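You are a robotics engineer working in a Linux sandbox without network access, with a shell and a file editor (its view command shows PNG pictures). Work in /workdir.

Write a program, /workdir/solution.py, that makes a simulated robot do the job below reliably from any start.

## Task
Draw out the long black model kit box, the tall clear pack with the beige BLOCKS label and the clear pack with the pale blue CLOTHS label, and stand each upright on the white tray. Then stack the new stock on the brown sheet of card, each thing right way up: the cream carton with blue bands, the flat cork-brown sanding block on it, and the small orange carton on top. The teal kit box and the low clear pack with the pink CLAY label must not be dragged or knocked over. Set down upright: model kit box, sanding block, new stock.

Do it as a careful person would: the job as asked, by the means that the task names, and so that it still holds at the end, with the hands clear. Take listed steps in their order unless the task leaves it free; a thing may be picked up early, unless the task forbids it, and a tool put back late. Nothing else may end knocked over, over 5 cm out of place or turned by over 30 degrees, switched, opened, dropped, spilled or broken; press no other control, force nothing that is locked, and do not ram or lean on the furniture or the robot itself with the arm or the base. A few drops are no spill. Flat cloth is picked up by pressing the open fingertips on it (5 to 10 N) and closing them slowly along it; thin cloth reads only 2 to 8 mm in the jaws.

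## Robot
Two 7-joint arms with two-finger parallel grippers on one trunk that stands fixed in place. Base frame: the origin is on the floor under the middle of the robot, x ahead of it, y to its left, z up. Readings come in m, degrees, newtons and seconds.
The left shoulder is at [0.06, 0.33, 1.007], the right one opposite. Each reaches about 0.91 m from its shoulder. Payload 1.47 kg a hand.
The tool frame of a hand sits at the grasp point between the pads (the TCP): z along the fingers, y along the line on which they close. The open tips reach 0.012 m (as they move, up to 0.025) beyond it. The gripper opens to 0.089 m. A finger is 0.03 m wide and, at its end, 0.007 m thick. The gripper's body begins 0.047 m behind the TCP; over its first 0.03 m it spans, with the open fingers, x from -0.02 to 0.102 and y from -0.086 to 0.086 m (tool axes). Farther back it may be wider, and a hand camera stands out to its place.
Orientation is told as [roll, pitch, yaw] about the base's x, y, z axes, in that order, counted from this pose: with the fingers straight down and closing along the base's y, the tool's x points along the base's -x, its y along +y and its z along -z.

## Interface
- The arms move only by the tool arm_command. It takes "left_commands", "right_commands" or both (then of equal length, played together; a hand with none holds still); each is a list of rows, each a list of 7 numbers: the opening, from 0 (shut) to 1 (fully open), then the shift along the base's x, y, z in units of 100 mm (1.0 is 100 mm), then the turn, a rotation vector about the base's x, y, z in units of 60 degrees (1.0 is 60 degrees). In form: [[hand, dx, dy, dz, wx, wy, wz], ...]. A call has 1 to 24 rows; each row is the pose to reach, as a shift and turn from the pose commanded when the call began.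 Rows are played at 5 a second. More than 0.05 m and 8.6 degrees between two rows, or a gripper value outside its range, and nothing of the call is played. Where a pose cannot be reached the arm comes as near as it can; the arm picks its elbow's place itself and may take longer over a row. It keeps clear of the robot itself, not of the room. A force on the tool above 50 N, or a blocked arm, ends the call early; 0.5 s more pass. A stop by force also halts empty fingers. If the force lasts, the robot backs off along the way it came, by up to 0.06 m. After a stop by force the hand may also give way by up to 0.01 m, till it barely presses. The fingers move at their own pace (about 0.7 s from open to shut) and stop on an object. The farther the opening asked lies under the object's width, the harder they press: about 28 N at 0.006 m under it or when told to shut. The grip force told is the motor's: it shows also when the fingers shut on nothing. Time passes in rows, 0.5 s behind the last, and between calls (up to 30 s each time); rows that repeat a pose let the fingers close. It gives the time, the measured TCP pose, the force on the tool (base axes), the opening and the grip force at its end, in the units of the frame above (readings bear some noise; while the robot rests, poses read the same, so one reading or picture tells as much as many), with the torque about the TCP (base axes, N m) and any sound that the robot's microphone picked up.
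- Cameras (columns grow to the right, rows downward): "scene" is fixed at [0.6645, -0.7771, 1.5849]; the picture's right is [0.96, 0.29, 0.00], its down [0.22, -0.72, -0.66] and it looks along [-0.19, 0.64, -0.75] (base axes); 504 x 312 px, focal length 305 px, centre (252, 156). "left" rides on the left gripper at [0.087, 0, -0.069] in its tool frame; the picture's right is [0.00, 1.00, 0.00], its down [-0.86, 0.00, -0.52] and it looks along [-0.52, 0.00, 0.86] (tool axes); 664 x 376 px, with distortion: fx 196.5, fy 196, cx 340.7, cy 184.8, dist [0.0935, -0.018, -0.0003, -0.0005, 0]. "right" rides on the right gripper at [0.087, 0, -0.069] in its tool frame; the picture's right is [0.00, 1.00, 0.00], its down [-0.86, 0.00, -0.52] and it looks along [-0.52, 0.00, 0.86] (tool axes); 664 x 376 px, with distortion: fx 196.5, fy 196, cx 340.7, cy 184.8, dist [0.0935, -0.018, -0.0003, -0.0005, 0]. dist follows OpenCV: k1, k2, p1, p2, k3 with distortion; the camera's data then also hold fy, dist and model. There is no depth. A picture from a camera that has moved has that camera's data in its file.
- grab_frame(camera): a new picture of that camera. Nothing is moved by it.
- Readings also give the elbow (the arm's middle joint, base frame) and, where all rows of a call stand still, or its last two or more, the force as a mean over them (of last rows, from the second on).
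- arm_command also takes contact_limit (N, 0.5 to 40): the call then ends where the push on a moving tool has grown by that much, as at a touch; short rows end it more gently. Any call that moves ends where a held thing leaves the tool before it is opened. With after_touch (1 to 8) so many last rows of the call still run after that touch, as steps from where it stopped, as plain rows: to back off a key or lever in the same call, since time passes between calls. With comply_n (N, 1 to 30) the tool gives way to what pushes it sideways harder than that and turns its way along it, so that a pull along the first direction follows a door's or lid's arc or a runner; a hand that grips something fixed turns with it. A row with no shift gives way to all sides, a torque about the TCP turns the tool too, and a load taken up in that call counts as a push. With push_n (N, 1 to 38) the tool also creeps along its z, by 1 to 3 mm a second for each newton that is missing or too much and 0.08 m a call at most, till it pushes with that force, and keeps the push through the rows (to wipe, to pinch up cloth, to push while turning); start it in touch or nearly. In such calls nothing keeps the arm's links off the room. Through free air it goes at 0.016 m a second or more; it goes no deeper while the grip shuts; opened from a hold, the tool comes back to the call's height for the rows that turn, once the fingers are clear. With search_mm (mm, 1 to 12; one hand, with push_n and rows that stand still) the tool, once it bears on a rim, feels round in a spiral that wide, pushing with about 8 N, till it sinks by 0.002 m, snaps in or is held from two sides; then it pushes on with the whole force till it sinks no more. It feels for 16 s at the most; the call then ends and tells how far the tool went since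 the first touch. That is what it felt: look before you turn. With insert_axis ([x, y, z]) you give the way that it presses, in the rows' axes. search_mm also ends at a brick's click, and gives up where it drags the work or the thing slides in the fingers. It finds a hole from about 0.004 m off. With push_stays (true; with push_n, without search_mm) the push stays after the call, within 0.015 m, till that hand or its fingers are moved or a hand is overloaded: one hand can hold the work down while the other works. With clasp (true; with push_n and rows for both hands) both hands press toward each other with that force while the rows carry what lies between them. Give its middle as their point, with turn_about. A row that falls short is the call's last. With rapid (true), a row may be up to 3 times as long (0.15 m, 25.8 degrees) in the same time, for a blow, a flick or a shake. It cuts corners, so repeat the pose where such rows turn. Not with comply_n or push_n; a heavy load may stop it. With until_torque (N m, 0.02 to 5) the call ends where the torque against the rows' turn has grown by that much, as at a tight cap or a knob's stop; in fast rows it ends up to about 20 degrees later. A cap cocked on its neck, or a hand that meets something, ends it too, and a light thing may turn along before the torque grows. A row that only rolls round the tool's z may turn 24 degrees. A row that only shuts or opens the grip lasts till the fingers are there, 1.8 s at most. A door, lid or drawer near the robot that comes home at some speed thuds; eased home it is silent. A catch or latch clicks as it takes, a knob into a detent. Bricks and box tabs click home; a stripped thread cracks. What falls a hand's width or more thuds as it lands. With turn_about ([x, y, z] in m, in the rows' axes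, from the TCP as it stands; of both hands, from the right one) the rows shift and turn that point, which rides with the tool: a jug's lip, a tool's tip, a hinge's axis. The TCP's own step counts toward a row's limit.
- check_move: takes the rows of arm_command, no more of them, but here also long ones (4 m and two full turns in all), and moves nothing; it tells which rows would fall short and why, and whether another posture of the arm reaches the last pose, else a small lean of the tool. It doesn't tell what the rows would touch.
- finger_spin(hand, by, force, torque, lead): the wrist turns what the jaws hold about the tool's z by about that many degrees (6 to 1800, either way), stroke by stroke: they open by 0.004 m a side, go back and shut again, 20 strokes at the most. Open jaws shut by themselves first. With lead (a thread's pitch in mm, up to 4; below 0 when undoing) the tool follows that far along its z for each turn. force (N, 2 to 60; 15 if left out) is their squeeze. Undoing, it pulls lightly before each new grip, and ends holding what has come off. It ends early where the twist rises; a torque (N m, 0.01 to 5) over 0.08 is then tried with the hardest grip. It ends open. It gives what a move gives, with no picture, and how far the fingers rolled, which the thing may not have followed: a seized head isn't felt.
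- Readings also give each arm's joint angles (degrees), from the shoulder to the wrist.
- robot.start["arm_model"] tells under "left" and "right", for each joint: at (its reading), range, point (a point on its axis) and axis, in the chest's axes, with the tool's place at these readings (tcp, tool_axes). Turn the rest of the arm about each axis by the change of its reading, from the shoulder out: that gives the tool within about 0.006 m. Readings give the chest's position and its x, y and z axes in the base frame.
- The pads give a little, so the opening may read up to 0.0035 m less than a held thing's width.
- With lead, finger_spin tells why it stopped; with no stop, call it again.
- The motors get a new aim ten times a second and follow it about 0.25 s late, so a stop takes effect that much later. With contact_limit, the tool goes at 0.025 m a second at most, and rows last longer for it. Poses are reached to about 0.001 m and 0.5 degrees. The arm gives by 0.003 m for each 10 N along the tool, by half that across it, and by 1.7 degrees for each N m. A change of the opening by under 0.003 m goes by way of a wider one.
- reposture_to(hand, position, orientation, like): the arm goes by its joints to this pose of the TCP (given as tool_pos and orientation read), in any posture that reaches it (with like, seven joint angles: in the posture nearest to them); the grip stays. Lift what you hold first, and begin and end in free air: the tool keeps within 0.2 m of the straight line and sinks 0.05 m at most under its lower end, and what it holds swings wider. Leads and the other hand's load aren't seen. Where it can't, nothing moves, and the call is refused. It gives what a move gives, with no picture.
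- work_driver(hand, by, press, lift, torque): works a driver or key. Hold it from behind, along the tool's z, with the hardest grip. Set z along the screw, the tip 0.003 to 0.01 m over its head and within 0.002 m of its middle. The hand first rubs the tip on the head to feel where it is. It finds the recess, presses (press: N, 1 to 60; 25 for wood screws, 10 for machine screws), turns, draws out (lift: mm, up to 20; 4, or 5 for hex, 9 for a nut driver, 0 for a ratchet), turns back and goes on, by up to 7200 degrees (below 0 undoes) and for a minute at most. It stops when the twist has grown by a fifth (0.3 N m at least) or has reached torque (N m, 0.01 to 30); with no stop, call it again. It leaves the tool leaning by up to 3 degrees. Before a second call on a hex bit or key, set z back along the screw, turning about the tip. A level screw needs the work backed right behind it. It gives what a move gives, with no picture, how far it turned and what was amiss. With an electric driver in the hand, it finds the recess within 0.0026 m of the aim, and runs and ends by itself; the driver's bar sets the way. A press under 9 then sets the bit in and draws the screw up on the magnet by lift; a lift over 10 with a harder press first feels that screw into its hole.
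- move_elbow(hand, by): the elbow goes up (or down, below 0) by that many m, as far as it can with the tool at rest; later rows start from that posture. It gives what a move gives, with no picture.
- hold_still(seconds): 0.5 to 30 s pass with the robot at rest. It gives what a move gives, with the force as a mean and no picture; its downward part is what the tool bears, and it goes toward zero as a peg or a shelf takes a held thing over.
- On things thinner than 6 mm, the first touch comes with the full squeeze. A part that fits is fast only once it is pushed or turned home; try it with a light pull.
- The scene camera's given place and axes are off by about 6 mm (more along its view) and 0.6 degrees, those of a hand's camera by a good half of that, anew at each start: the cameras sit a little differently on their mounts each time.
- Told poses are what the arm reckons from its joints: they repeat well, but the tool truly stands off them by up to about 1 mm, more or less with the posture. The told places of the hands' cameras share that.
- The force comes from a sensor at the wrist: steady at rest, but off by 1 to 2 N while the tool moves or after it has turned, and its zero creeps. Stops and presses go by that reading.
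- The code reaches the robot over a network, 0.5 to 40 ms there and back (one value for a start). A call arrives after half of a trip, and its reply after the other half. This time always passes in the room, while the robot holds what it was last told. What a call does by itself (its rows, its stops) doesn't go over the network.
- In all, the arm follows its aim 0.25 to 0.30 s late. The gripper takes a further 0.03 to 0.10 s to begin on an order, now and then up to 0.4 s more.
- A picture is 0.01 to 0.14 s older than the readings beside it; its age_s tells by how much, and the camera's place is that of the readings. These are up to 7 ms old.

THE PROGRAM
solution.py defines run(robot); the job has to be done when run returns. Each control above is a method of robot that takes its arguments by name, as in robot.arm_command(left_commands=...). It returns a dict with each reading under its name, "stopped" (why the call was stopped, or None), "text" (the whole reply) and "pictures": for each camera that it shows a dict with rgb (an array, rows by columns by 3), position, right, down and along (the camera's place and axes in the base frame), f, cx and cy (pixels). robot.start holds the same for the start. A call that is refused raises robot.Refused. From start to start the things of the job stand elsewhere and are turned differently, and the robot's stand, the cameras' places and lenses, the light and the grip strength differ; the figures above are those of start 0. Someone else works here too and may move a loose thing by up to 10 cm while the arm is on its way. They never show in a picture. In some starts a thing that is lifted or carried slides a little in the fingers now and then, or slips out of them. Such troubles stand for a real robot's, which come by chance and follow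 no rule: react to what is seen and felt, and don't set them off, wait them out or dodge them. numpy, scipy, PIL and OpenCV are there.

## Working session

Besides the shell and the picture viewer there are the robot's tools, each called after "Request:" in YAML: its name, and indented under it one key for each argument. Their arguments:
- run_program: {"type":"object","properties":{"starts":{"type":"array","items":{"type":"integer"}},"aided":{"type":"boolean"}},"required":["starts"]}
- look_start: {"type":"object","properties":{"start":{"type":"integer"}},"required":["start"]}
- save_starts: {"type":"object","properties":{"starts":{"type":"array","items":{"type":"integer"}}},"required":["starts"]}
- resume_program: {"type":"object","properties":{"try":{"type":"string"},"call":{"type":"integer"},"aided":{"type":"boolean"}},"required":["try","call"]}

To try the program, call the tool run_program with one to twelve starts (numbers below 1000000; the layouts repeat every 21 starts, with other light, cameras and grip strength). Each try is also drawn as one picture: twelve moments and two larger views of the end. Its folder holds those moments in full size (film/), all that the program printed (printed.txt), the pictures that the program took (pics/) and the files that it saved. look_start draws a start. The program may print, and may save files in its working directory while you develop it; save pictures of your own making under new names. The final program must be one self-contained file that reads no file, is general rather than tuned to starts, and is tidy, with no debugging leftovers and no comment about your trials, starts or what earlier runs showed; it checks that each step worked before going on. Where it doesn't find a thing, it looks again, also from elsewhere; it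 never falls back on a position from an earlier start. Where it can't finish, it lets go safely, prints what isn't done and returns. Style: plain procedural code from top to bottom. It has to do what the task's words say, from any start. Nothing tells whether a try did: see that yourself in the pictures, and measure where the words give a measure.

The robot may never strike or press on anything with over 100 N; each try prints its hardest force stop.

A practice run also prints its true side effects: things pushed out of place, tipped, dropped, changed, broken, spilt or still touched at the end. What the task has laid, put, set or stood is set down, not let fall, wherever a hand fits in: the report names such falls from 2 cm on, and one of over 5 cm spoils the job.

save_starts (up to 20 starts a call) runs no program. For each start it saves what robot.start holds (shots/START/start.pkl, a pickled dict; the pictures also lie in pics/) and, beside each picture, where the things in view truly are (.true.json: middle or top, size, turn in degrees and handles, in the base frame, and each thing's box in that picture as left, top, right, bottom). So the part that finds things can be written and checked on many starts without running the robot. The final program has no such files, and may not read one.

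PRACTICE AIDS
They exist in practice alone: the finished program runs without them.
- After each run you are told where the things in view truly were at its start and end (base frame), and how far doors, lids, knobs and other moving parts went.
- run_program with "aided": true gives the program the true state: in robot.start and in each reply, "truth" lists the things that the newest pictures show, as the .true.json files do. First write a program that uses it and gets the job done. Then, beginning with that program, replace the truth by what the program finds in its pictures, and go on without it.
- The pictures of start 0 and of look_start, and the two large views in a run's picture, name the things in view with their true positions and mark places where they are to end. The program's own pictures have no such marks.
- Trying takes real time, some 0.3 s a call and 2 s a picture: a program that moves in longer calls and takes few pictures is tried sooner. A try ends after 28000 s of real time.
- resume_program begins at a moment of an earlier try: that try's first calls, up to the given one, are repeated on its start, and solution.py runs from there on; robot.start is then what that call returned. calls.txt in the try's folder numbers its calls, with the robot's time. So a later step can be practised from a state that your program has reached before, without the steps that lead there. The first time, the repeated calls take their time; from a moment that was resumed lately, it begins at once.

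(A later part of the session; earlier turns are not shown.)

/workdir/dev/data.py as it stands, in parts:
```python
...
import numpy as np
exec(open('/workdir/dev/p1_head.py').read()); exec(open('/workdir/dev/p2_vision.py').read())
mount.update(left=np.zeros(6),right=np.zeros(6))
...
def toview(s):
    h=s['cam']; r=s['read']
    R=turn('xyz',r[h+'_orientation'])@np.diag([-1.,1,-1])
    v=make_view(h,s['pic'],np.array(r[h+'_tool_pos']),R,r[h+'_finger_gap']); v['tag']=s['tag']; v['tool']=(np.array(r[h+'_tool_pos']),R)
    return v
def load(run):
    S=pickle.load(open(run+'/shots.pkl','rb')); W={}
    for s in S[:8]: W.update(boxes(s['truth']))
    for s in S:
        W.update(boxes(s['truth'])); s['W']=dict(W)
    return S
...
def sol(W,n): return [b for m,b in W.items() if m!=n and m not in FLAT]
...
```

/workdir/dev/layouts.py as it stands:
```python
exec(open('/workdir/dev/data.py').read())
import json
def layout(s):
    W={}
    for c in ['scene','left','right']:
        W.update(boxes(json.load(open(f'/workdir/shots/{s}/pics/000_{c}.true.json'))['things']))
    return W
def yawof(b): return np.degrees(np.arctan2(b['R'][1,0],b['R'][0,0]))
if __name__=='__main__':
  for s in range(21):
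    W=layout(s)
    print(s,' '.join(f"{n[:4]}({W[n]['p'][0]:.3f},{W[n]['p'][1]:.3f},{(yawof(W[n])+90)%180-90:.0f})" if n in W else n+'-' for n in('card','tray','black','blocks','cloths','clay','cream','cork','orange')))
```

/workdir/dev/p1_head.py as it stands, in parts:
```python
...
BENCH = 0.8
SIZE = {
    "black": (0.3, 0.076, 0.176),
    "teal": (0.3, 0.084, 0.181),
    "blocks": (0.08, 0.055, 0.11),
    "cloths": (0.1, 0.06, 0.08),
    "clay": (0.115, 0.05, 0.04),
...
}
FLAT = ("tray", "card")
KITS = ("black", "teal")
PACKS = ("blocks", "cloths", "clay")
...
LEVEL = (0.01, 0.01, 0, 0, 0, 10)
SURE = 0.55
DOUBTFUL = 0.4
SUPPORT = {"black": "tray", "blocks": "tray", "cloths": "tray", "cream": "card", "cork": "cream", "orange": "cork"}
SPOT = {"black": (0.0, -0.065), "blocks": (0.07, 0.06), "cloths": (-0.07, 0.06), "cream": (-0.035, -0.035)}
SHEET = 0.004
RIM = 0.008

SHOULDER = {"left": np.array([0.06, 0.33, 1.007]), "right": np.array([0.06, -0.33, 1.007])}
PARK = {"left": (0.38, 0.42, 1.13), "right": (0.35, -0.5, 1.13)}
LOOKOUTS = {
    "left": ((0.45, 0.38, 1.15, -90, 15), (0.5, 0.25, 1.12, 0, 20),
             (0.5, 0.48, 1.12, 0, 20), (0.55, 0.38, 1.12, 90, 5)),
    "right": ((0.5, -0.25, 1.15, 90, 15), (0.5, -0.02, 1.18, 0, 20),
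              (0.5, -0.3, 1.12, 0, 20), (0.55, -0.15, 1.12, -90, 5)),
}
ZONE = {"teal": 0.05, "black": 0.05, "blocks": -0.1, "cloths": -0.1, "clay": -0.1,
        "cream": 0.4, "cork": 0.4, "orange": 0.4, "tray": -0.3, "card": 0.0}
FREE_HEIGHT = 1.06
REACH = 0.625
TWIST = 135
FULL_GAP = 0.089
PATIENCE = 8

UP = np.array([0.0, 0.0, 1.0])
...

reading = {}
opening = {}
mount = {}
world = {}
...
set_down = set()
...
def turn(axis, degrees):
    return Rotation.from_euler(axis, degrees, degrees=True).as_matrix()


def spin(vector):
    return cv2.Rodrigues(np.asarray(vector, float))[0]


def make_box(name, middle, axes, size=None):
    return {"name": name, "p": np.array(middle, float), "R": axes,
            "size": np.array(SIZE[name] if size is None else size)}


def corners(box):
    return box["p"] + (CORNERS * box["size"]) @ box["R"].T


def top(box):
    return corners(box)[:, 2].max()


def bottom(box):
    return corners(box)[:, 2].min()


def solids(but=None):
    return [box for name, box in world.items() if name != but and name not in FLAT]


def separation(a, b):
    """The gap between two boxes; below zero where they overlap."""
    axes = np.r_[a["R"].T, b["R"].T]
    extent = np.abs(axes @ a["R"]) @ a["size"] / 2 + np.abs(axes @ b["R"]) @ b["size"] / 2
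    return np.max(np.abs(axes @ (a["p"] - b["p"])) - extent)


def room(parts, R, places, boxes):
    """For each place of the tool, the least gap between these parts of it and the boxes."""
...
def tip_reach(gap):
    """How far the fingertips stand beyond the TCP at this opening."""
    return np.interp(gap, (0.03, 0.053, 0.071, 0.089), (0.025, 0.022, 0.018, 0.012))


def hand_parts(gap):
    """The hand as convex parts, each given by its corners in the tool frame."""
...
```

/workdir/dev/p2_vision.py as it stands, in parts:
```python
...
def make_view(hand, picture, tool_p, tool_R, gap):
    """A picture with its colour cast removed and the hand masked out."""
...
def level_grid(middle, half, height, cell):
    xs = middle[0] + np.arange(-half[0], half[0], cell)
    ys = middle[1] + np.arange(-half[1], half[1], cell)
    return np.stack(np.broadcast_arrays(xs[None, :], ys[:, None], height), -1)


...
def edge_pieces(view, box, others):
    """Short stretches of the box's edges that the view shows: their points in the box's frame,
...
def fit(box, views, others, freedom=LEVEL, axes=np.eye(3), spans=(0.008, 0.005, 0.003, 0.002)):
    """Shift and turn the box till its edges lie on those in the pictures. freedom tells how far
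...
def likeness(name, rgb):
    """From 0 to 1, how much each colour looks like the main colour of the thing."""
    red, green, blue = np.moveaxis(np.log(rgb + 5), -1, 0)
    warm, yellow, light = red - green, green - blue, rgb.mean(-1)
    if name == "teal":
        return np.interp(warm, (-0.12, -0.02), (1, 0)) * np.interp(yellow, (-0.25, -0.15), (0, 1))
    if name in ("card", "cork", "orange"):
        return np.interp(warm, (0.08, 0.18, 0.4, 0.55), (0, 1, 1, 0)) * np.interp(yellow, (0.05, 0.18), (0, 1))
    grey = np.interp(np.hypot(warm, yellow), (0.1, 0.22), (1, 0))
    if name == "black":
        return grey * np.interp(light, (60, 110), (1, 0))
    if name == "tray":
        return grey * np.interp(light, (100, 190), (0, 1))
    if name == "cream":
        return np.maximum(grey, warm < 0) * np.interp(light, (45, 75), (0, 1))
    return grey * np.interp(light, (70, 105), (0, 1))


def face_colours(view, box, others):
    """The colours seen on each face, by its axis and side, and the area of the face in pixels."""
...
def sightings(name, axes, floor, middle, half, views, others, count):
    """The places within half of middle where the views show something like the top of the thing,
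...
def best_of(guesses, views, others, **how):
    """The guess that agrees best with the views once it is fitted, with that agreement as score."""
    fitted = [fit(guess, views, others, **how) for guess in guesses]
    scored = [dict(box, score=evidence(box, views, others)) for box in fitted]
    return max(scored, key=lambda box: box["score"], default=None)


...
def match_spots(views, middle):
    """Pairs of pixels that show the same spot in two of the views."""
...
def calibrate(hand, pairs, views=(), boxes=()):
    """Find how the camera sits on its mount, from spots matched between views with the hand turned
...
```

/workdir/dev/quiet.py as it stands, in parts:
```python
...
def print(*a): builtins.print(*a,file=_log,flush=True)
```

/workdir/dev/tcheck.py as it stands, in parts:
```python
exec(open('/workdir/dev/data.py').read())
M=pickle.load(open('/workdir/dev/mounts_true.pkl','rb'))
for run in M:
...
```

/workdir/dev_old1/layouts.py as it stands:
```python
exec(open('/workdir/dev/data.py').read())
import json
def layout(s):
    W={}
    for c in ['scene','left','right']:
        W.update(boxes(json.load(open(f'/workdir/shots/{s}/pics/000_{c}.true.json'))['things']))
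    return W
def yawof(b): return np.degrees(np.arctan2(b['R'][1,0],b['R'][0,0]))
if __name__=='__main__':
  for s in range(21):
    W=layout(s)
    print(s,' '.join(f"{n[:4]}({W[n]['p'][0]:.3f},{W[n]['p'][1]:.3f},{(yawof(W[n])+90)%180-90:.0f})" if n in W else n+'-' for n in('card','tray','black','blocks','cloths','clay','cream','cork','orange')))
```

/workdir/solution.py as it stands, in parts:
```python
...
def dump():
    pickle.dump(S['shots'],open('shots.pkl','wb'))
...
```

View /workdir/v/check.png

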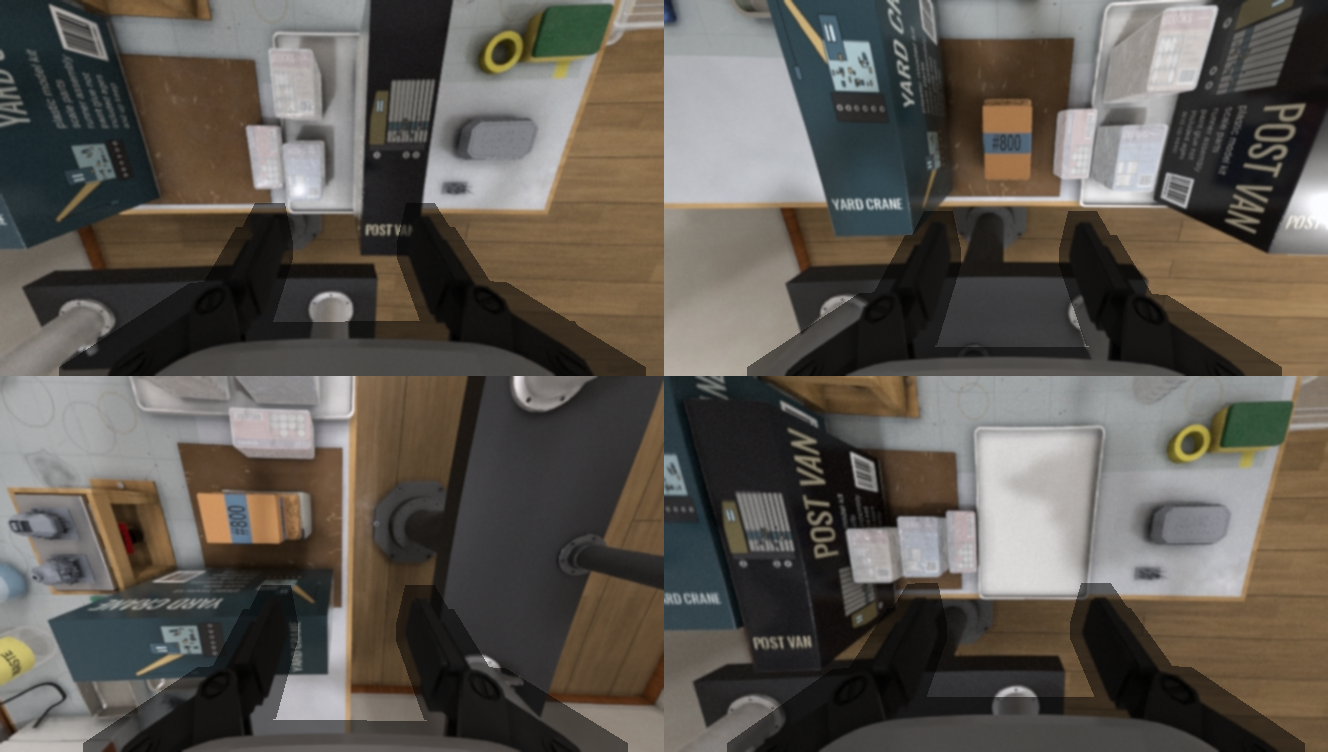

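```bash
cd /workdir && cat > /tmp/t.py <<'EOF'
exec(open('/workdir/dev/data.py').read())
M=pickle.load(open('/workdir/dev/mounts_true.pkl','rb'))
for run in list(M)[:6]:
    S=load(run); mount.update(M[run])
    C=[s for s in S if s['tag']=='check']
    if len(C)<3: continue
    W=C[-1]['W']
    for n,cs in(('cream',C[1:]),('tray',C[:1]),('tray',S[4:8])):
      for s in cs:
        v=toview(s); W=s['W']
        f=face_colours(v,W[n],sol(W,n)); pc=edge_pieces(v,W[n],sol(W,n))
        print(run[-8:],n,{k:(np.median(r,0).round(),np.percentile(r.mean(1),[10,90]).round(),round(a)) for k,(r,a) in f.items()},None if pc is None else np.unique(pc['edges']))
EOF
python /tmp/t.py | sed 's/array//g; s/, dtype=float32//g'
```

```text
4_start0 cream {} None
4_start0 cream {(2, 1): (([123.,  97.,  78.]), ([ 94., 117.]), 238)} [1 4 6]
4_start0 tray {(2, 1): (([145., 145., 145.]), ([ 87., 181.]), 6332)} [3 6 7]
4_start0 tray {(2, 1): (([236., 233., 233.]), ([193., 244.]), 11405)} [1 3 6 7]
4_start0 tray {(2, 1): (([233., 229., 228.]), ([193., 240.]), 7051)} [1 3 6 7]
4_start0 tray {(2, 1): (([201., 199., 199.]), ([169., 215.]), 17348)} [1 3 6 7]
4_start0 tray {(2, 1): (([222., 219., 219.]), ([195., 240.]), 7063)} [3 6 7]
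5_start1 cream {} [1]
5_start1 cream {} [1 3 4 6 9]
5_start1 tray {(2, 1): (([148., 147., 147.]), ([ 85., 188.]), 6518)} [6 7]
5_start1 tray {(2, 1): (([231., 228., 227.]), ([191., 235.]), 13732)} [1 3 6 7]
5_start1 tray {(2, 1): (([234., 230., 228.]), ([196., 249.]), 8554)} [1 3 6 7]
5_start1 tray {(2, 1): (([229., 227., 226.]), ([186., 233.]), 18645)} [1 3 6 7]
5_start1 tray {(2, 1): (([214., 212., 213.]), ([183., 217.]), 11163)} [3 6 7]
_start11 cream {} None
_start11 cream {} [1 3 4 6 9]
_start11 tray {(2, 1): (([148., 147., 147.]), ([ 82., 182.]), 6335)} [6 7]
_start11 tray {(2, 1): (([232., 230., 230.]), ([206., 248.]), 9979)} [1 3 6 7]
_start11 tray {(2, 1): (([228., 225., 223.]), ([188., 231.]), 7177)} [1 3 6 7]
_start11 tray {(2, 1): (([251., 248., 245.]), ([214., 255.]), 17578)} [1 3 6 7]
_start11 tray {(2, 1): (([220., 216., 217.]), ([192., 241.]), 5466)} [3 6 7]
_start14 cream {(2, 1): (([110., 108., 102.]), ([ 63., 121.]), 3218)} [1 3 6 7]
_start14 cream {(2, 1): (([139., 137., 132.]), ([ 76., 163.]), 2639)} [1 3 4 6 7]
_start14 tray {(2, 1): (([143., 142., 142.]), ([ 79., 175.]), 6499)} [6 7]
_start14 tray {(2, 1): (([194., 192., 191.]), ([166., 196.]), 14290)} [1 3 6 7]
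_start14 tray {(2, 1): (([185., 184., 183.]), ([150., 207.]), 9757)} [1 3 6 7]
_start14 tray {(2, 1): (([210., 209., 208.]), ([172., 213.]), 17880)} [1 3 6 7]
_start14 tray {(2, 1): (([200., 199., 201.]), ([175., 217.]), 16132)} [3 6 7]
_start16 cream {} [3]
_start16 cream {(2, 1): (([54., 50., 49.]), ([47., 69.]), 215)} [ 3  5  7 10]
_start16 tray {(2, 1): (([129., 128., 126.]), ([ 70., 157.]), 6394)} [3 6 7]
_start16 tray {(2, 1): (([214., 212., 212.]), ([179., 220.]), 13479)} [1 3 6 7]
_start16 tray {(2, 1): (([206., 204., 203.]), ([165., 220.]), 8560)} [1 3 6 7]
_start16 tray {(2, 1): (([204., 203., 202.]), ([171., 209.]), 18692)} [1 3 6 7]
_start16 tray {(2, 1): (([216., 213., 214.]), ([187., 220.]), 11041)} [3 6 7]
_start19 cream {} [1]
_start19 cream {} [ 1  3  5  7 10]
_start19 tray {(2, 1): (([146., 145., 144.]), ([ 85., 186.]), 6373)} [3 6 7]
_start19 tray {(2, 1): (([211., 209., 209.]), ([185., 213.]), 15430)} [1 3 6 7]
_start19 tray {(2, 1): (([207., 204., 204.]), ([175., 223.]), 9045)} [1 3 6 7]
_start19 tray {(2, 1): (([229., 227., 227.]), ([193., 232.]), 17615)} [1 3 6 7]
_start19 tray {(2, 1): (([231., 230., 233.]), ([212., 234.]), 16331)} [3 6 7]
```

```bash
cd /workdir && sed -i 's/return grey \* np.interp(light, (100, 190), (0, 1))/return grey * np.interp(light, (40, 110, 190), (0, 0.8, 1))/' dev/p2_vision.py && cat > dev/p3_motion.py <<'EOF'


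# ---------------------------------------------------------------- moving the hands

def pose(hand):
    return np.array(reading[hand + "_tool_pos"]), turn("xyz", reading[hand + "_orientation"]) @ np.diag([-1, 1, -1])


def facing(azimuth, lean=0.0):
    """Fingers down with the camera's side toward the azimuth, then swung that way by lean."""
    return turn("z", azimuth) @ np.diag([1, -1, -1]) @ turn("y", lean)


def outward(hand, p):
    x, y, _ = p - SHOULDER[hand]
    return np.degrees(np.arctan2(y, x))


def twist(hand, p, R):
    """How far the hand is turned from having its camera away from the shoulder."""
    return (np.degrees(np.arctan2(R[0, 1], -R[1, 1])) - outward(hand, p) + 180) % 360 - 180


def stretch(hand, p, R):
    """The distance from the shoulder to the wrist with the tool at this pose."""
    x, y, z = ((p - SHOULDER[hand]) @ R).T
    return np.hypot(np.hypot(x, y) - 0.076, z - 0.247)


def within_reach(hand, p, R):
    """The orientation R, leaning outward as much as the arm needs to reach p."""
    axis = turn("z", outward(hand, p) - 90)[:, 0]
    for lean in np.radians(np.arange(0, 46, 3)):
        leaning = spin(lean * axis) @ R
        if stretch(hand, p, leaning) < REACH:
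            break
    return leaning


def between(hand, start, goal, step):
    """Poses from start to goal in steps that a row allows, turning the way that the wrist can."""
    headings = [outward(hand, p) + twist(hand, p, R) for p, R in (start, goal)]
    tilts = [Rotation.from_matrix(facing(heading).T @ R).as_rotvec() for heading, (_, R) in zip(headings, (start, goal))]
    angle = abs(headings[1] - headings[0]) + np.degrees(np.linalg.norm(tilts[1] - tilts[0]))
    count = int(max(np.linalg.norm(goal[0] - start[0]) / step, angle / 7.5)) + 2
    path = zip(np.linspace(start[0], goal[0], count), np.linspace(*headings, count), np.linspace(*tilts, count))
    return [(p, facing(heading) @ spin(tilt)) for p, heading, tilt in path][1:]


def carried(hand, p, R):
    """Where the held thing is with the tool at this pose."""
    return dict(load[hand], p=p + R @ load[hand]["p"], R=R @ load[hand]["R"])


def in_tool_frame(box, p, R):
    return dict(box, p=(box["p"] - p) @ R, R=R.T @ box["R"])


def width_along(box, way):
    return box["size"][np.argmax(np.abs(way @ box["R"]))]


def holds(hand, width):
    return reading[hand + "_finger_force"] > 3 and -0.007 < reading[hand + "_finger_gap"] - width < 0.004


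def play(robot, hand, p, R, step, **options):
    """Go straight to the pose and tell what stopped the hand on its way, if anything did."""
    for _ in range(8):
        here, axes = pose(hand)
        path = between(hand, (here, axes), (p, R), step)
        rows = [np.r_[opening[hand] / FULL_GAP, (q - here) * 10,
                      Rotation.from_matrix(Q @ axes.T).as_rotvec(degrees=True) / 60].tolist() for q, Q in path[:23]]
        reading.update(robot.arm_command(**{hand + "_commands": rows + rows[-1:]}, **options))
        if hand in load and not holds(hand, width_along(load[hand], np.eye(3)[1])):
            raise RuntimeError(f"{TITLE[load.pop(hand)['name']]} slipped out of the fingers")
        if reading["stopped"] or len(path) == len(rows):
            break
    return reading["stopped"]


def move(robot, hand, p, R, step=None):
    stopped = play(robot, hand, p, R, step or (0.025 if hand in load else 0.04))
    if stopped or np.linalg.norm(pose(hand)[0] - p) > 0.01:
        raise RuntimeError(f"the {hand} hand fell short: {stopped or 'out of reach'}")


def feel_to(robot, hand, p, R, force):
    """Go slowly to the pose and tell whether the hand met something before it got there."""
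    return play(robot, hand, p, R, 0.004, contact_limit=force) is not None


def set_gap(robot, hand, gap):
    opening[hand] = float(np.clip(gap, 0, FULL_GAP))
    reading.update(robot.arm_command(**{hand + "_commands": [[opening[hand] / FULL_GAP, 0, 0, 0, 0, 0, 0]]}))


def rise(robot, hand, height):
    """Go straight up; the hand leans for reach only once it has to."""
    p, R = pose(hand)
    places = [p + UP * lift for lift in np.arange(height - p[2], 0.005, -0.01)]
    straight = [place for place in places if stretch(hand, place, R) < REACH + 0.01]
    if straight:
        move(robot, hand, straight[0], R)
    if len(straight) < len(places):
        move(robot, hand, places[0], within_reach(hand, places[0], R))


def travel(robot, hand, p, R, height=FREE_HEIGHT):
    """Go up to the height, across, and down to the pose."""
    rise(robot, hand, height)
    above = np.r_[p[:2], max(height, p[2])]
    move(robot, hand, above, within_reach(hand, above, R))
    if p[2] < height:
        move(robot, hand, p, within_reach(hand, p, R))


def park(robot, hand):
    if np.linalg.norm(pose(hand)[0] - PARK[hand]) > 0.02:
        travel(robot, hand, np.array(PARK[hand]), facing(0))


def other(hand):
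    return "left" if hand == "right" else "right"


# ---------------------------------------------------------------- keeping track of the things

def look(robot, hand):
    picture = robot.grab_frame(camera=hand)["pictures"][hand]
    view = make_view(hand, picture, *pose(hand), reading[hand + "_finger_gap"])
    if hand in load:
        view["held"] = [dict(carried(hand, *pose(hand)), size=load[hand]["size"] + 0.008)]
    return view


def look_from(robot, hand, lookouts):
    hang = pose(hand)[0][2] - bottom(carried(hand, *pose(hand))) if hand in load else 0.0
    views = []
    for x, y, z, azimuth, lean in lookouts:
        travel(robot, hand, np.array([x, y, z + hang]), facing(azimuth, lean), FREE_HEIGHT + hang)
        views.append(look(robot, hand))
    return views


def look_around(robot, hand, spot):
    """Views of the spot from either side and from above."""
    azimuth = np.clip(outward(hand, spot), -25, 25)
    lookouts = []
    for back, aside, swing in ((0.08, 0.15, -20), (0.05, 0.0, 0), (0.08, -0.15, 20)):
        x, y, _ = spot + turn("z", azimuth) @ (-back, aside, 0) - SHOULDER[hand]
        distance = np.hypot(x, y)
        x, y = SHOULDER[hand][:2] + np.array([x, y]) * np.clip(distance, 0.3, 0.66) / distance
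        lookouts.append((x, y, FREE_HEIGHT + 0.01, azimuth + swing, 18))
    return look_from(robot, hand, lookouts)


def posture(box):
    """The axes of the box as it lies, with its turn about the vertical left out."""
    return POSTURES[2 - np.argmax(np.abs(box["R"][2]))]


def shows(views, box):
    areas = [area for view in views for _, area in face_colours(view, box, solids(box["name"])).values()]
    return sum(areas) > 900


def sought_near(name, views):
    """The thing as the views show it: at its known place, unless they clearly show it nearby."""
    box, others = world[name], solids(name)
    here = best_of([box], views, others)
    rival = best_of(sightings(name, posture(box), bottom(box), box["p"], (0.12, 0.12), views, others, 3), views, others)
    return rival if rival and rival["score"] > max(SURE, here["score"] + 0.1) else here


def has_moved(box):
    known = world[box["name"]]
    apart = np.linalg.norm(corners(box)[:, None] - corners(known), axis=-1).min(1).max()
    return apart > (0.016 if box["name"] in KITS + FLAT else 0.008)


def confirm(name, view):
    """Make sure that the view shows the thing where it is known to be. A poor view of it is
    accepted if the same doubt has been looked into before."""
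    if shows([view], world[name]):
        seen = sought_near(name, [view])
        if seen["score"] > SURE and has_moved(seen) and world[name].get("doubts", 0) < 2:
            problem = "is not where it was"
        elif seen["score"] < DOUBTFUL and "doubts" not in world[name]:
            problem = "is not seen clearly"
        else:
            return
        world[name]["doubts"] = world[name].get("doubts", 0) + 1
        raise RuntimeError(f"{TITLE[name]} {problem}")


def search(name, views, middle, half, anyhow):
    """The likeliest place of the thing within half of middle: upright on the bench, or, with
    anyhow, also lying on any face and on top of another thing."""
    others = solids(name)
    grounds = [(BENCH + (name not in FLAT) * SHEET / 2, middle, half)]
    postures = POSTURES[:1]
    if anyhow and name not in FLAT:
        postures = POSTURES
        grounds += [(top(box), box["p"], np.ptp(corners(box), axis=0)[:2] / 2) for box in others
                    if name not in KITS and (np.abs(box["p"] - middle)[:2] < np.add(half, 0.1)).all()]
    guesses = [box for axes, ground in itertools.product(postures, grounds)
               for box in sightings(name, axes, *ground, views, others, 3 if anyhow else 6)]
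    return best_of([resting(box) for box in guesses], views, others)


def resting(box):
    """The box, if it is near the bench, at the height of the bench, the card or the tray under it."""
    if box["name"] in FLAT or bottom(box) > BENCH + 0.02:
        return box
    on_sheet = any(overhang(box["p"][None], world[name]) < 0 for name in FLAT if name in world)
    return dict(box, p=box["p"] + UP * (BENCH + SHEET * on_sheet - bottom(box)))


def overhang(points, support):
    """How far the points stand out over the support's outline; below zero if they are within."""
    return (np.abs((points - support["p"]) @ support["R"]) - support["size"] / 2)[:, :2].max()


def survey(robot):
    """Look over the whole bench with both hands, learn how their cameras sit, and find the things."""
    views, pairs = {}, {}
    for hand in LOOKOUTS:
        views[hand] = look_from(robot, hand, LOOKOUTS[hand])
        park(robot, hand)
        pairs[hand] = match_spots(views[hand], np.mean(LOOKOUTS[hand], axis=0))
        calibrate(hand, pairs[hand])
    useful = {name: views["left"] * (y >= 0) + views["right"] * (y < 0.2) for name, y in ZONE.items()}
    for name, y in ZONE.items():
        box = search(name, useful[name], np.array([0.55, y, BENCH]), (0.25, 0.33), anyhow=False)
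        if box and box["score"] > (DOUBTFUL if name in KITS else SURE):
            world[name] = box
    for hand in 2 * list(LOOKOUTS):
        boxes = [fit(resting(box), views[hand], solids(name), spans=(0.004, 0.002)) for name, box in world.items()]
        calibrate(hand, pairs[hand], views[hand], boxes)
    for name, box in world.items():
        world[name] = fit(resting(box), useful[name], solids(name))


def review(robot, hand, spot):
    """Look at the spot from several sides and bring what is known of the things near it up to date."""
    views = look_around(robot, hand, spot)
    for name, box in list(world.items()):
        if overhang(spot[None], box) < 0.15 and shows(views, box):
            seen = sought_near(name, views)
            if seen["score"] > (DOUBTFUL if name in KITS + FLAT else SURE):
                if has_moved(seen) or name not in KITS + FLAT:
                    world[name] = seen
            elif name in SUPPORT:
                del world[name]
    find_missing(views, spot, (0.2, 0.2), SURE)


def missing():
    held = [box["name"] for box in load.values()]
    return [name for name in ZONE if name not in world and name not in held]


def find_missing(views, middle, half, least):
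    for name in missing():
        box = search(name, views, middle, half, anyhow=True)
        if box and box["score"] > least:
            world[name] = box


def search_bench(robot):
    """Look for the missing things from other places than the first survey's."""
    views = []
    for hand, y in (("left", 0.5), ("left", 0.2), ("right", -0.08), ("right", -0.38)):
        park(robot, other(hand))
        views += look_around(robot, hand, np.array([0.55, y, BENCH]))
    find_missing(views, np.array([0.55, 0.1, BENCH]), (0.28, 0.7), DOUBTFUL)


# ---------------------------------------------------------------- choosing grips and places

def ground_under(box):
    return make_box("ground", (*box["p"][:2], bottom(box) - 0.5), np.eye(3), (2, 2, 1))


def choose_grip(hand, box):
    """The best grip from above that keeps clear of everything else, or None. It is given in the
    frame of the box, so that it follows when the box is measured anew."""
    obstacles = solids(box["name"]) + [ground_under(box)]
    best, best_score = None, -np.inf
    for axis, side, lean in itertools.product(range(3), (1, -1), (0, 10, -10, 20, -20)):
        across, width = side * box["R"][:, axis], box["size"][axis]
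        R = facing(np.degrees(np.arctan2(across[0], -across[1])), lean)
        turned = abs(twist(hand, box["p"], R))
        if abs(across[2]) > 0.5 or width > FULL_GAP - 0.008 or turned > TWIST:
            continue
        gap = min(FULL_GAP, width + 0.02)
        ways = np.array([np.cross(across, UP), across, -UP])
        farthest = width_along(box, ways[0]) / 2 - 0.02
        steps = np.array(list(itertools.product(np.linspace(-farthest, farthest, 41),
                                                np.linspace(-1, 1, 3) * ((gap - width) / 2 - 0.0045),
                                                np.arange(0.018, 0.053, 0.002))))
        places = np.r_[box["p"][:2], top(box)] + steps @ ways - tip_reach(width) * R[:, 2]
        parts = hand_parts(gap) + hand_parts(width)[:6]
        clear = np.minimum(room(parts, R, places, obstacles), room(parts[6:10], R, places, [box]))
        score = np.interp(clear, (0, 0.005, 0.008), (0, 0.1, 0.106)) + np.abs(steps) @ (-0.5, -1.0, 1.0)
        score -= 0.001 * abs(lean) + 1e-5 * turned + 0.04 * (gap - width < 0.012)
        score[(clear < 0.003) | (stretch(hand, places + 0.07 * UP, R) > REACH)] = -np.inf
        if score.max() > best_score:
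            best_score = score.max()
            best = in_tool_frame({"p": places[np.argmax(score)], "R": R, "gap": gap, "width": width}, box["p"], box["R"])
    return best


def grip_pose(box, grip):
    return box["p"] + box["R"] @ grip["p"], box["R"] @ grip["R"]


def choose_slide(hand, box):
    """A pose with the fingertips on top of the box, and the least shift after which it can be gripped."""
    others, parts = solids(box["name"]), hand_parts(SLIDE_GAP)
    length = box["R"][:, np.argmax(box["size"] * (np.abs(box["R"][2]) < 0.5))]
    azimuth = np.degrees(np.arctan2(length[1], length[0]))
    for distance, angle in itertools.product((0.035, 0.06, 0.09), (90, 270, 45, 135, 225, 315, 0, 180)):
        shift = distance * turn("z", azimuth + angle)[:, 0]
        way = [dict(box, p=box["p"] + share * shift) for share in (0.3, 0.6, 1.0)]
        if (way[-1]["p"][0] < min(box["p"][0], corners(world["card"])[:, 0].min() + 0.03)
                or min(separation(passing, other_box) for passing in way for other_box in others) < 0.004
                or not choose_grip(hand, way[1])):
            continue
        for lean, flip in itertools.product((0, -8, 8, -16, 16, -24, 24), (0, 180)):
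            R = facing(azimuth + flip, lean)
            p = np.r_[box["p"][:2], top(box) + 0.015 * abs(R[2, 0])] - tip_reach(SLIDE_GAP) * R[:, 2]
            p += 0.015 * np.sign(lean) * R[:, 0] * (1, 1, 0) - 0.008 * shift / distance
            places = np.linspace(p, p + shift, 4)
            if (abs(twist(hand, p, R)) < TWIST and stretch(hand, places, R).max() < REACH
                    and room(parts, R, places, others).min() > 0.008):
                return p, R, shift
    raise RuntimeError(f"the hand cannot get at {TITLE[box['name']]}")


def tool_pose_for(hand, box):
    """The pose of the tool that brings the held thing to where this box is."""
    R = box["R"] @ load[hand]["R"].T
    return box["p"] - R @ load[hand]["p"], R


def choose_place(hand, name):
    """Where to set the held thing down on its support, with room for the thing and the opening hand."""
    support, others = world[SUPPORT[name]], solids(SUPPORT[name])
    floor, shifts, yaws = top(support), np.zeros((1, 3)), (0, 180)
    if name in SPOT:
        floor, yaws = BENCH + SHEET, (0, 180) if name in KITS else (0, 90, 180, 270)
        shifts = level_grid((0, 0), (0.12, 0.06), 0, 0.002).reshape(-1, 3)
    middle = np.r_[support["p"][:2] + SPOT.get(name, 0), floor + SIZE[name][2] / 2]
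    choices = []
    for yaw in yaws:
        box = make_box(name, middle, turn("z", yaw) @ support["R"])
        p, R = tool_pose_for(hand, box)
        clear = room(hand_parts(load[hand]["gap"]) + [corners(load[hand])], R, p + shifts, others)
        if name in SPOT:
            outline = np.abs((corners(box) + shifts[:, None] - support["p"]) @ support["R"]) - support["size"] / 2
            clear = np.minimum(clear, -RIM - outline[..., :2].max((1, 2)))
        score = 10 * np.minimum(clear, 0.012) - np.linalg.norm(shifts, axis=1) - 0.02 * (yaw % 180 > 0)
        score -= 5 * np.maximum(stretch(hand, p + shifts + 0.13 * UP, R) - REACH, 0)
        score -= np.interp(abs(twist(hand, p, R)), (0, TWIST, TWIST + 10), (0, 0.001, 1))
        choices.append((score.max(), clear[np.argmax(score)], dict(box, p=middle + shifts[np.argmax(score)])))
    _, clear, box = max(choices, key=lambda choice: choice[0])
    if clear < 0:
        raise RuntimeError(f"there is no room to set {TITLE[name]} down")
    return box


def carrying_height(hand, p, R):
    """The height of the tool at which the held thing passes over all that may be in its way to this pose."""
    here, axes = pose(hand)
    way = [carried(hand, *step) for step in between(hand, (np.r_[here[:2], p[2]], axes), (p, R), 0.02)]
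    tops = [top(box) for box in solids()
            if box["name"] not in KITS or any(separation(passing, box) < 0.01 for passing in way[1:-1])]
    return max(tops + [BENCH + 0.03]) + 0.035 + here[2] - bottom(carried(hand, here, axes))


# ---------------------------------------------------------------- handling

def slide_clear(robot, hand, name):
    """Slide the thing, with the fingertips pressed on its top, to where the hand fits round it."""
    p, R, shift = choose_slide(hand, world[name])
    opening[hand] = SLIDE_GAP
    travel(robot, hand, p + 0.03 * UP, R)
    confirm(name, look(robot, hand))
    if not feel_to(robot, hand, p - 0.008 * UP, R, 3) or pose(hand)[0][2] > p[2] + 0.008:
        raise RuntimeError(f"the fingertips did not come down on {TITLE[name]}")
    play(robot, hand, pose(hand)[0], R, 0.005, push_n=5)
    play(robot, hand, pose(hand)[0] + shift, R, 0.005, push_n=5)
    world[name] = make_box(name, world[name]["p"] + shift, world[name]["R"])
    review(robot, hand, world[name]["p"])


def grasp(robot, hand, name, grip):
    p, R = grip_pose(world[name], grip)
    opening[hand] = grip["gap"]
    travel(robot, hand, np.r_[p[:2], top(world[name]) + 0.055], R)
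    view = look(robot, hand)
    confirm(name, view)
    world[name] = fit(world[name], [view], solids(name), SIDEWAYS, facing(outward(hand, p) + twist(hand, p, R)),
                      spans=(0.004, 0.003, 0.002))
    p, R = grip_pose(world[name], grip)
    move(robot, hand, np.r_[p[:2], top(world[name]) + 0.03], R)
    if feel_to(robot, hand, p, R, 5) and pose(hand)[0][2] > p[2] + 0.003:
        raise RuntimeError(f"the fingers met something on their way round {TITLE[name]}")
    set_gap(robot, hand, grip["width"] - 0.0015)
    set_gap(robot, hand, 0.0 if name in KITS else grip["width"] - 0.005)
    if not holds(hand, grip["width"]):
        set_gap(robot, hand, grip["gap"])
        raise RuntimeError(f"the fingers did not close squarely on {TITLE[name]}")
    held = in_tool_frame(make_box(name, world[name]["p"], world.pop(name)["R"]), pose(hand)[0], R)
    load[hand] = dict(held, p=held["p"] * (1, 0, 1), gap=grip["gap"])
    set_down.discard(name)


def lower(robot, hand, p, R):
    """Lower the held thing till it is borne, which is expected with the tool at this pose."""
    for _ in range(3):
        before = pose(hand)[0][2]
        touched = feel_to(robot, hand, p - 0.01 * UP, R, 6 if load[hand]["name"] in KITS else 4)
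        height = pose(hand)[0][2]
        if not touched or height < p[2] + 0.004 or before - height < 0.002:
            break
    if not touched or height > p[2] + 0.022:
        raise RuntimeError(f"{TITLE[load[hand]['name']]} did not come to rest at the height expected")


def release(robot, hand, box):
    """Let go of the held thing, which then stands where this box is, and take the hand up from it."""
    set_gap(robot, hand, load.pop(hand)["gap"])
    world[box["name"]] = box
    p, R = pose(hand)
    move(robot, hand, np.r_[p[:2], top(box) + 0.055], R, 0.015)


def draw_out(robot, hand, shift):
    """Pull the held thing out along its length, just off the ground, and let it stand there."""
    p, R = pose(hand)
    box = carried(hand, p + shift, R)
    move(robot, hand, p + 0.003 * UP, R)
    move(robot, hand, p + 0.003 * UP + shift, R, 0.008)
    lower(robot, hand, p + shift, R)
    level = turn("z", np.degrees(np.arctan2(box["R"][1, 0], box["R"][0, 0])))
    release(robot, hand, resting(make_box(box["name"], box["p"], level)))


def put_down(robot, hand, name):
    p, R = tool_pose_for(hand, choose_place(hand, name))
    height = max(carrying_height(hand, p, R), p[2] + 0.06)
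    travel(robot, hand, np.r_[p[:2], height], R, height)
    view = look(robot, hand)
    seen = best_of([carried(hand, *pose(hand))], [dict(view, held=[])], [], freedom=IN_HAND, axes=pose(hand)[1])
    if seen["score"] > DOUBTFUL:
        load[hand] = in_tool_frame(seen, *pose(hand))
    confirm(SUPPORT[name], view)
    box = choose_place(hand, name)
    p, R = tool_pose_for(hand, box)
    move(robot, hand, p + 0.03 * UP, R)
    lower(robot, hand, p, R)
    release(robot, hand, box)
    set_down.add(name)
    confirm(name, look(robot, hand))


def transfer(robot, hand, name):
    """Take the thing one stage toward its place: free it if it has to be freed, else carry it there."""
    if hand not in load:
        box = world[name]
        grip = choose_grip(hand, box)
        if grip is None:
            slide_clear(robot, hand, name)
            return
        grasp(robot, hand, name, grip)
        if abs(grip["p"][0]) > 0.06:
            length = carried(hand, *pose(hand))["R"][:, 0] * (1, 1, 0)
            draw_out(robot, hand, length * (grip["p"][0] - 0.03 * np.sign(grip["p"][0])))
            return
    put_down(robot, hand, name)


# ---------------------------------------------------------------- the job

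def in_place(name):
    if name not in set_down or name not in world or SUPPORT[name] not in world:
        return False
    box, support = world[name], world[SUPPORT[name]]
    if name in SPOT:
        borne = overhang(corners(box), support) < 0.003 and bottom(box) < BENCH + 0.015
    else:
        borne = np.linalg.norm((box["p"] - support["p"])[:2]) < 0.015 and abs(bottom(box) - top(support)) < 0.008
    return borne and box["R"][2, 2] > 0.9


def hand_for(name):
    return "left" if name not in PACKS + KITS and world[name]["p"][1] > world["card"]["p"][1] - 0.1 else "right"


def work(robot):
    """Do the first step that is not done, again and again, till a last look finds all of them done."""
    tries = dict.fromkeys(SUPPORT, 0)
    hand, trouble_spot, inspected = "right", None, False
    for _ in range(len(SUPPORT) * PATIENCE):
        try:
            if trouble_spot is not None:
                spot, trouble_spot = trouble_spot, None
                review(robot, hand, spot)
            if not world:
                survey(robot)
            if missing() and not load:
                search_bench(robot)
                if missing():
                    print("Not found:", ", ".join(TITLE[name] for name in missing()))
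                    return
            to_do = [box["name"] for box in load.values()] or [name for name in SUPPORT if not in_place(name)]
            if to_do:
                name, inspected = to_do[0], False
                tries[name] += 1
                if tries[name] > PATIENCE:
                    return
                hand = hand if load else hand_for(name)
                park(robot, other(hand))
                transfer(robot, hand, name)
            elif inspected:
                return
            else:
                hand = "right"
                park(robot, "left")
                review(robot, hand, (world["cream"]["p"] + world["black"]["p"]) / 2)
                inspected = True
        except (RuntimeError, robot.Refused) as trouble:
            print("Looking again:", trouble)
            trouble_spot = pose(hand)[0]


def let_go(robot, hand):
    """Set the held thing down on whatever is under it."""
    p, R = pose(hand)
    feel_to(robot, hand, p - UP * (bottom(carried(hand, p, R)) - BENCH + 0.01), R, 4)
    release(robot, hand, carried(hand, *pose(hand)))


def run(robot):
    for record in (reading, world, load, set_down):
        record.clear()
    reading.update(robot.start)
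    for hand in SHOULDER:
        opening[hand], mount[hand] = FULL_GAP, np.zeros(6)
    work(robot)
    for step, hand in [(let_go, hand) for hand in load] + [(park, hand) for hand in SHOULDER]:
        try:
            step(robot, hand)
        except (RuntimeError, robot.Refused) as trouble:
            print("While clearing the hands:", trouble)
    undone = [f"{TITLE[name]} on {TITLE[SUPPORT[name]]}" for name in SUPPORT if not in_place(name)]
    print("Not done: " + "; ".join(undone) if undone else "The job is done.")
EOF
python - <<'EOF'
p=open('/workdir/dev/p1_head.py').read()
p=p.replace('''FLAT = ("tray"''','''TITLE = {
    "black": "the black kit box", "teal": "the teal kit box", "blocks": "the BLOCKS pack",
    "cloths": "the CLOTHS pack", "clay": "the CLAY pack", "cream": "the cream carton",
    "cork": "the sanding block", "orange": "the orange carton", "tray": "the tray", "card": "the card",
}
FLAT = ("tray"''',1)
p=p.replace('''SURE = 0.55''','''SIDEWAYS = (0, 0.002, 0, 0, 0, 0.5)
IN_HAND = (0.001, 0, 0.002, 0, 0.5, 0)
SURE = 0.55''').replace("RIM = 0.008","RIM = 0.004").replace("PATIENCE = 8","SLIDE_GAP = 0.045\nPATIENCE = 8")
p=p.replace('''
reading = {}''','''POSTURES = (np.eye(3), np.array([[1, 0, 0], [0, 0, -1], [0, 1, 0]]), np.array([[0, 0, 1], [0, 1, 0], [-1, 0, 0]]))

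reading = {}''',1)
open('/workdir/dev/p1_head.py','w').write(p)
EOF
cat > dev/spy.py <<'EOF'


# ================================================================ development harness
import builtins as _b, pickle as _pk, time as _tm, traceback as _tb
_log=open('log.txt','w'); _T={}; _shots=[]; _ev=[]; _stack=[]
def _say(*a): _b.print(*a,file=_log,flush=True)
def print(*a): _say('##',*a); _b.print(' '.join(map(str,a))[:110])
_N={'drying tray':'tray','sanding block pack':'blocks','cloth pack':'cloths','putty box':'cream','cardboard sheet':'card','sanding block':'cork','sanding sponge pack':'orange','clay pack':'clay'}
def _absorb(r):
    for t in r.get('truth') or []:
        n=_N.get(t['name'])
        if t['name']=='model kit box': n='teal' if 'size' in t and abs(min(t['size'])-0.084)<0.003 and abs(t['size'][2]-.181)<.003 else 'black'
        if not n or 'centre' not in t: continue
        new=dict(p=np.array(t['centre']),yaw=t.get('yaw',0)+(90 if n in('black','teal','blocks','cloths','orange') else 0),tilt=t.get('tilt',0))
        if n in _T:
            d=np.linalg.norm(_T[n]['p']-new['p']); held=[h for h in load if load[h]['name']==n]
            if d>0.0015 or abs((_T[n]['yaw']-new['yaw']+180)%360-180)>1.5 or abs(_T[n]['tilt']-new['tilt'])>1.5:
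                rel=''
                if held and held[0]+'_tool_pos' in r:
                    h=held[0]; R=turn('xyz',r[h+'_orientation'])@np.diag([-1,1,-1]); rel=('inhand',((new['p']-r[h+'_tool_pos'])@R*1000).round().tolist(),'est',(load[h]['p']*1000).round().tolist())
                _say('      T',n,t['centre'],new['yaw'],new['tilt'],*rel)
                if not held and d>0.006: _ev.append(f"{n}~{d*1000:.0f}mm@{'/'.join(_stack[1:3])}")
        _T[n]=new
def _err(b):
    t=_T.get(b['name'])
    if t is None: return b['p'].round(3).tolist(),round(np.degrees(np.arctan2(b['R'][1,0],b['R'][0,0]))),b['R'][2].round().tolist()
    return ((b['p']-t['p'])*1000).round().astype(int).tolist(),round(float((np.degrees(np.arctan2(b['R'][1,0],b['R'][0,0]))-t['yaw']+90)%180-90),1)
class _Spy:
    def __init__(s,r): s.r=r; s.start=r.start; s.Refused=r.Refused; s.n=0; _absorb(r.start)
    def __getattr__(s,m):
        def f(**k):
            s.n+=1; r=getattr(s.r,m)(**k)
            if m=='grab_frame':
                c=k['camera']; _absorb(r)
                _shots.append(dict(tag='/'.join(_stack),n=s.n,cam=c,pic=r['pictures'][c],truth=r.get('truth'),T=dict(_T),world={n:dict(b) for n,b in world.items()},load=dict(load),mount=dict(mount),read={k:v for k,v in reading.items() if k not in('pictures','truth','text','arm_model')}))
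                _say('   ',s.n,'shot',len(_shots)-1,c)
            elif m=='arm_command':
                h='left' if 'left_commands' in k else 'right'
                _say('   ',s.n,r['t'],h[0],r[h+'_tool_pos'],r[h+'_orientation'],'F',r[h+'_ft_force'],r[h+'_ft_torque'],'g',r[h+'_finger_gap'],r[h+'_finger_force'],(r['stopped'] or '')[:75],*[(a,v) for a,v in r.items() if not a.startswith(('left_','right_','chest','stop')) and a not in('text','t','truth','pictures')])
                if r.get('heard'): _ev.append(f"{r['heard']}@{s.n}")
                _absorb(r)
            else: _say('   ',s.n,m,str(r.get('text'))[:300])
            return r
        return f
def _wrap(name,after=None):
    g=globals().get(name)
    if g is None: return
    def f(*a,**k):
        lab=name+''.join(' '+x for x in a if isinstance(x,str) and x not in('left','right'))
        if not after: _say(' '*len(_stack)+lab)
        _stack.append(lab)
        try: r=g(*a,**k)
        finally: _stack.pop()
        if after: after(lab,r,a)
        return r
    globals()[name]=f
def _box(lab,r,a): _say('      V',lab,*(() if r is None else (r['name'],round(r.get('score',-1),2),*_err(r))))
def _all(lab,r,a): _say('      W',lab,*[(n,*_err(b)) for n,b in world.items()])
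for _n in('transfer','grasp','draw_out','put_down','lower','release','slide_clear','search_bench','let_go','review','turn_up','put_aside'): _wrap(_n)
for _n in('sought_near','search'): _wrap(_n,_box)
for _n in('survey','review'): _wrap(_n,_all)
_wrap('choose_grip',lambda l,r,a:_say('      G',a[1]['name'],r and (r['p'].round(3).tolist(),r['R'][:,2].round(2).tolist(),r['gap'],r['width'])))
_wrap('choose_place',lambda l,r,a:_say('      P',r['p'].round(3).tolist(),r['R'][:,0].round(2).tolist(),'load',*[((b['p']*1000).round().tolist(),b['R'][:,2].round(3).tolist()) for b in load.values()]))
_run=run
def run(robot):
    t=_tm.time(); s=_Spy(robot)
    try: _run(s)
    except Exception: _say(_tb.format_exc()); raise
    finally:
        _pk.dump(_shots,open('shots.pkl','wb')); _b.print('EV',*_ev,'| calls',s.n,'real',round(_tm.time()-t))
EOF
cat > dev/build.sh <<'EOF'
#!/bin/sh
cd /workdir
(cat dev/p1_head.py; cat dev/p2_vision.py dev/p3_motion.py; for f in "$@"; do cat dev/$f.py; done) > solution.py
python -c "import ast;ast.parse(open('/workdir/solution.py').read())" && wc -l solution.py
EOF
chmod +x dev/build.sh; dev/build.sh spy; python -m pyflakes solution.py 2>&1 | head
cat > dev/tplan.py <<'EOF'
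__name__='x'
exec(open('/workdir/dev/layouts.py').read()); exec(open('/workdir/dev/p3_motion.py').read())
for s in range(21):
    world.clear(); world.update(layout(s)); out=[]; t0=time.time()
    world['clay']=make_box('clay',world['clay']['p']+[0,-.002,0],np.eye(3))
    for n in SUPPORT:
        h=hand_for(n)
        for k in range(3):
            g=choose_grip(h,world[n])
            if g is None:
                p,R,sh=choose_slide(h,world[n]); out.append(f'SLIDE{(sh[:2]*1000).round()} lean{np.degrees(np.arcsin(R[2,0])):.0f}'); world[n]=dict(world[n],p=world[n]['p']+sh*.85); continue
            if abs(g['p'][0])>.06:
                out.append(f"draw{g['p'][0]*1000:.0f}"); world[n]=dict(world[n],p=world[n]['p']+world[n]['R'][:,0]*(g['p'][0]-.03*np.sign(g['p'][0]))); continue
            break
        p,R=grip_pose(world[n],g); hd=in_tool_frame(world.pop(n),p,R); load[h]=dict(hd,p=hd['p']*(1,0,1),gap=g['gap'])
        reading[h+'_tool_pos']=p; reading[h+'_orientation']=Rotation.from_matrix(R@np.diag([-1,1,-1])).as_euler('xyz',degrees=True)
        b=choose_place(h,n); q,Q=tool_pose_for(h,b); z=carrying_height(h,q,Q); load.clear(); world[n]=b
        d=(b['p']-world[SUPPORT[n]]['p'])*1000
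        out.append(f"{n[:3]}[{g['p'][0]*1000:.0f},{g['p'][1]*1000:.0f},d{(SIZE[n][2]/2-g['p'][2]+tip_reach(g['width']))*1000:.0f}"+(f",L{np.degrees(np.arcsin(R[2,0])):.0f}" if abs(R[2,0])>.01 else '')+(',X' if g['width']!=SIZE[n][1] else '')+']'+(f">({d[0]:.0f},{d[1]:.0f},{np.degrees(np.arctan2(Q[1,0],Q[0,0])):.0f},z{z:.2f})" if n in SPOT else ''))
    print(s,*out,round(time.time()-t0,1))
EOF
python dev/tplan.py
```

```text
1157 solution.py
python3.13: No module named pyflakesTraceback (most recent call last):
  File "/workdir/dev/tplan.py", line 15, in <module>
    p,R=grip_pose(world[n],g); hd=in_tool_frame(world.pop(n),p,R); load[h]=dict(hd,p=hd['p']*(1,0,1),gap=g['gap'])
                                                                   ~~~~^^^
TypeError: 'function' object does not support item assignment
```

```bash
cd /workdir && sed -i 's/^def load(run)/def loadrun(run)/' dev/data.py && sed -i 's/S=load(run)/S=loadrun(run)/; s/solids(\([FW]\),/sol(\1,/g' dev/t*.py && python dev/tplan.py
```

```text
0 draw-117 bla[-26,0,d52]>(0,-63,0,z1.09) blo[0,0,d22]>(70,70,0,z1.03) clo[0,0,d34]>(-70,72,0,z1.02) cre[0,0,d52]>(-35,-37,-0,z1.06) cor[0,0,d22] ora[0,0,d36] 2.4
1 draw-117 bla[-26,0,d52]>(0,-63,0,z1.09) blo[0,0,d52]>(70,70,-0,z1.00) clo[0,0,d52]>(-70,50,90,z1.00) cre[0,0,d52]>(-35,-37,-0,z1.06) cor[0,0,d22] ora[0,0,d36] 2.6
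2 draw-117 bla[-26,0,d52]>(0,-63,0,z1.09) blo[0,0,d22]>(70,70,0,z1.03) clo[0,0,d34]>(-70,72,0,z1.02) cre[0,0,d52]>(-35,-37,-0,z1.06) cor[33,6,d19,L-20] ora[0,0,d36] 2.1
3 draw-117 bla[-26,0,d52]>(0,-63,0,z1.09) blo[0,0,d22]>(70,70,0,z1.03) clo[0,0,d34]>(-70,72,0,z1.02) cre[0,0,d52]>(-35,-37,-0,z1.06) cor[0,0,d22] ora[0,0,d36] 2.1
4 draw-117 bla[-26,0,d52]>(0,-63,0,z1.09) blo[0,0,d52]>(70,70,0,z1.00) clo[0,0,d52]>(-70,50,90,z1.00) cre[19,-5,d52]>(-35,-37,-0,z1.06) cor[0,0,d22] ora[0,0,d36] 2.2
5 draw-117 bla[-26,0,d52]>(0,-63,0,z1.09) blo[0,0,d22]>(70,70,0,z1.03) clo[0,0,d34]>(-70,72,0,z1.02) cre[0,0,d52]>(-35,-37,-0,z1.06) cor[0,0,d22] ora[0,0,d36] 2.1Traceback (most recent call last):
  File "/workdir/dev/tplan.py", line 11, in <module>
    p,R,sh=choose_slide(h,world[n]); out.append(f'SLIDE{(sh[:2]*1000).round()} lean{np.degrees(np.arcsin(R[2,0])):.0f}'); world[n]=dict(world[n],p=world[n]['p']+sh*.85); continue
           ~~~~~~~~~~~~^^^^^^^^^^^^
  File "<string>", line 339, in choose_slide
RuntimeError: the hand cannot get at the cream carton
```

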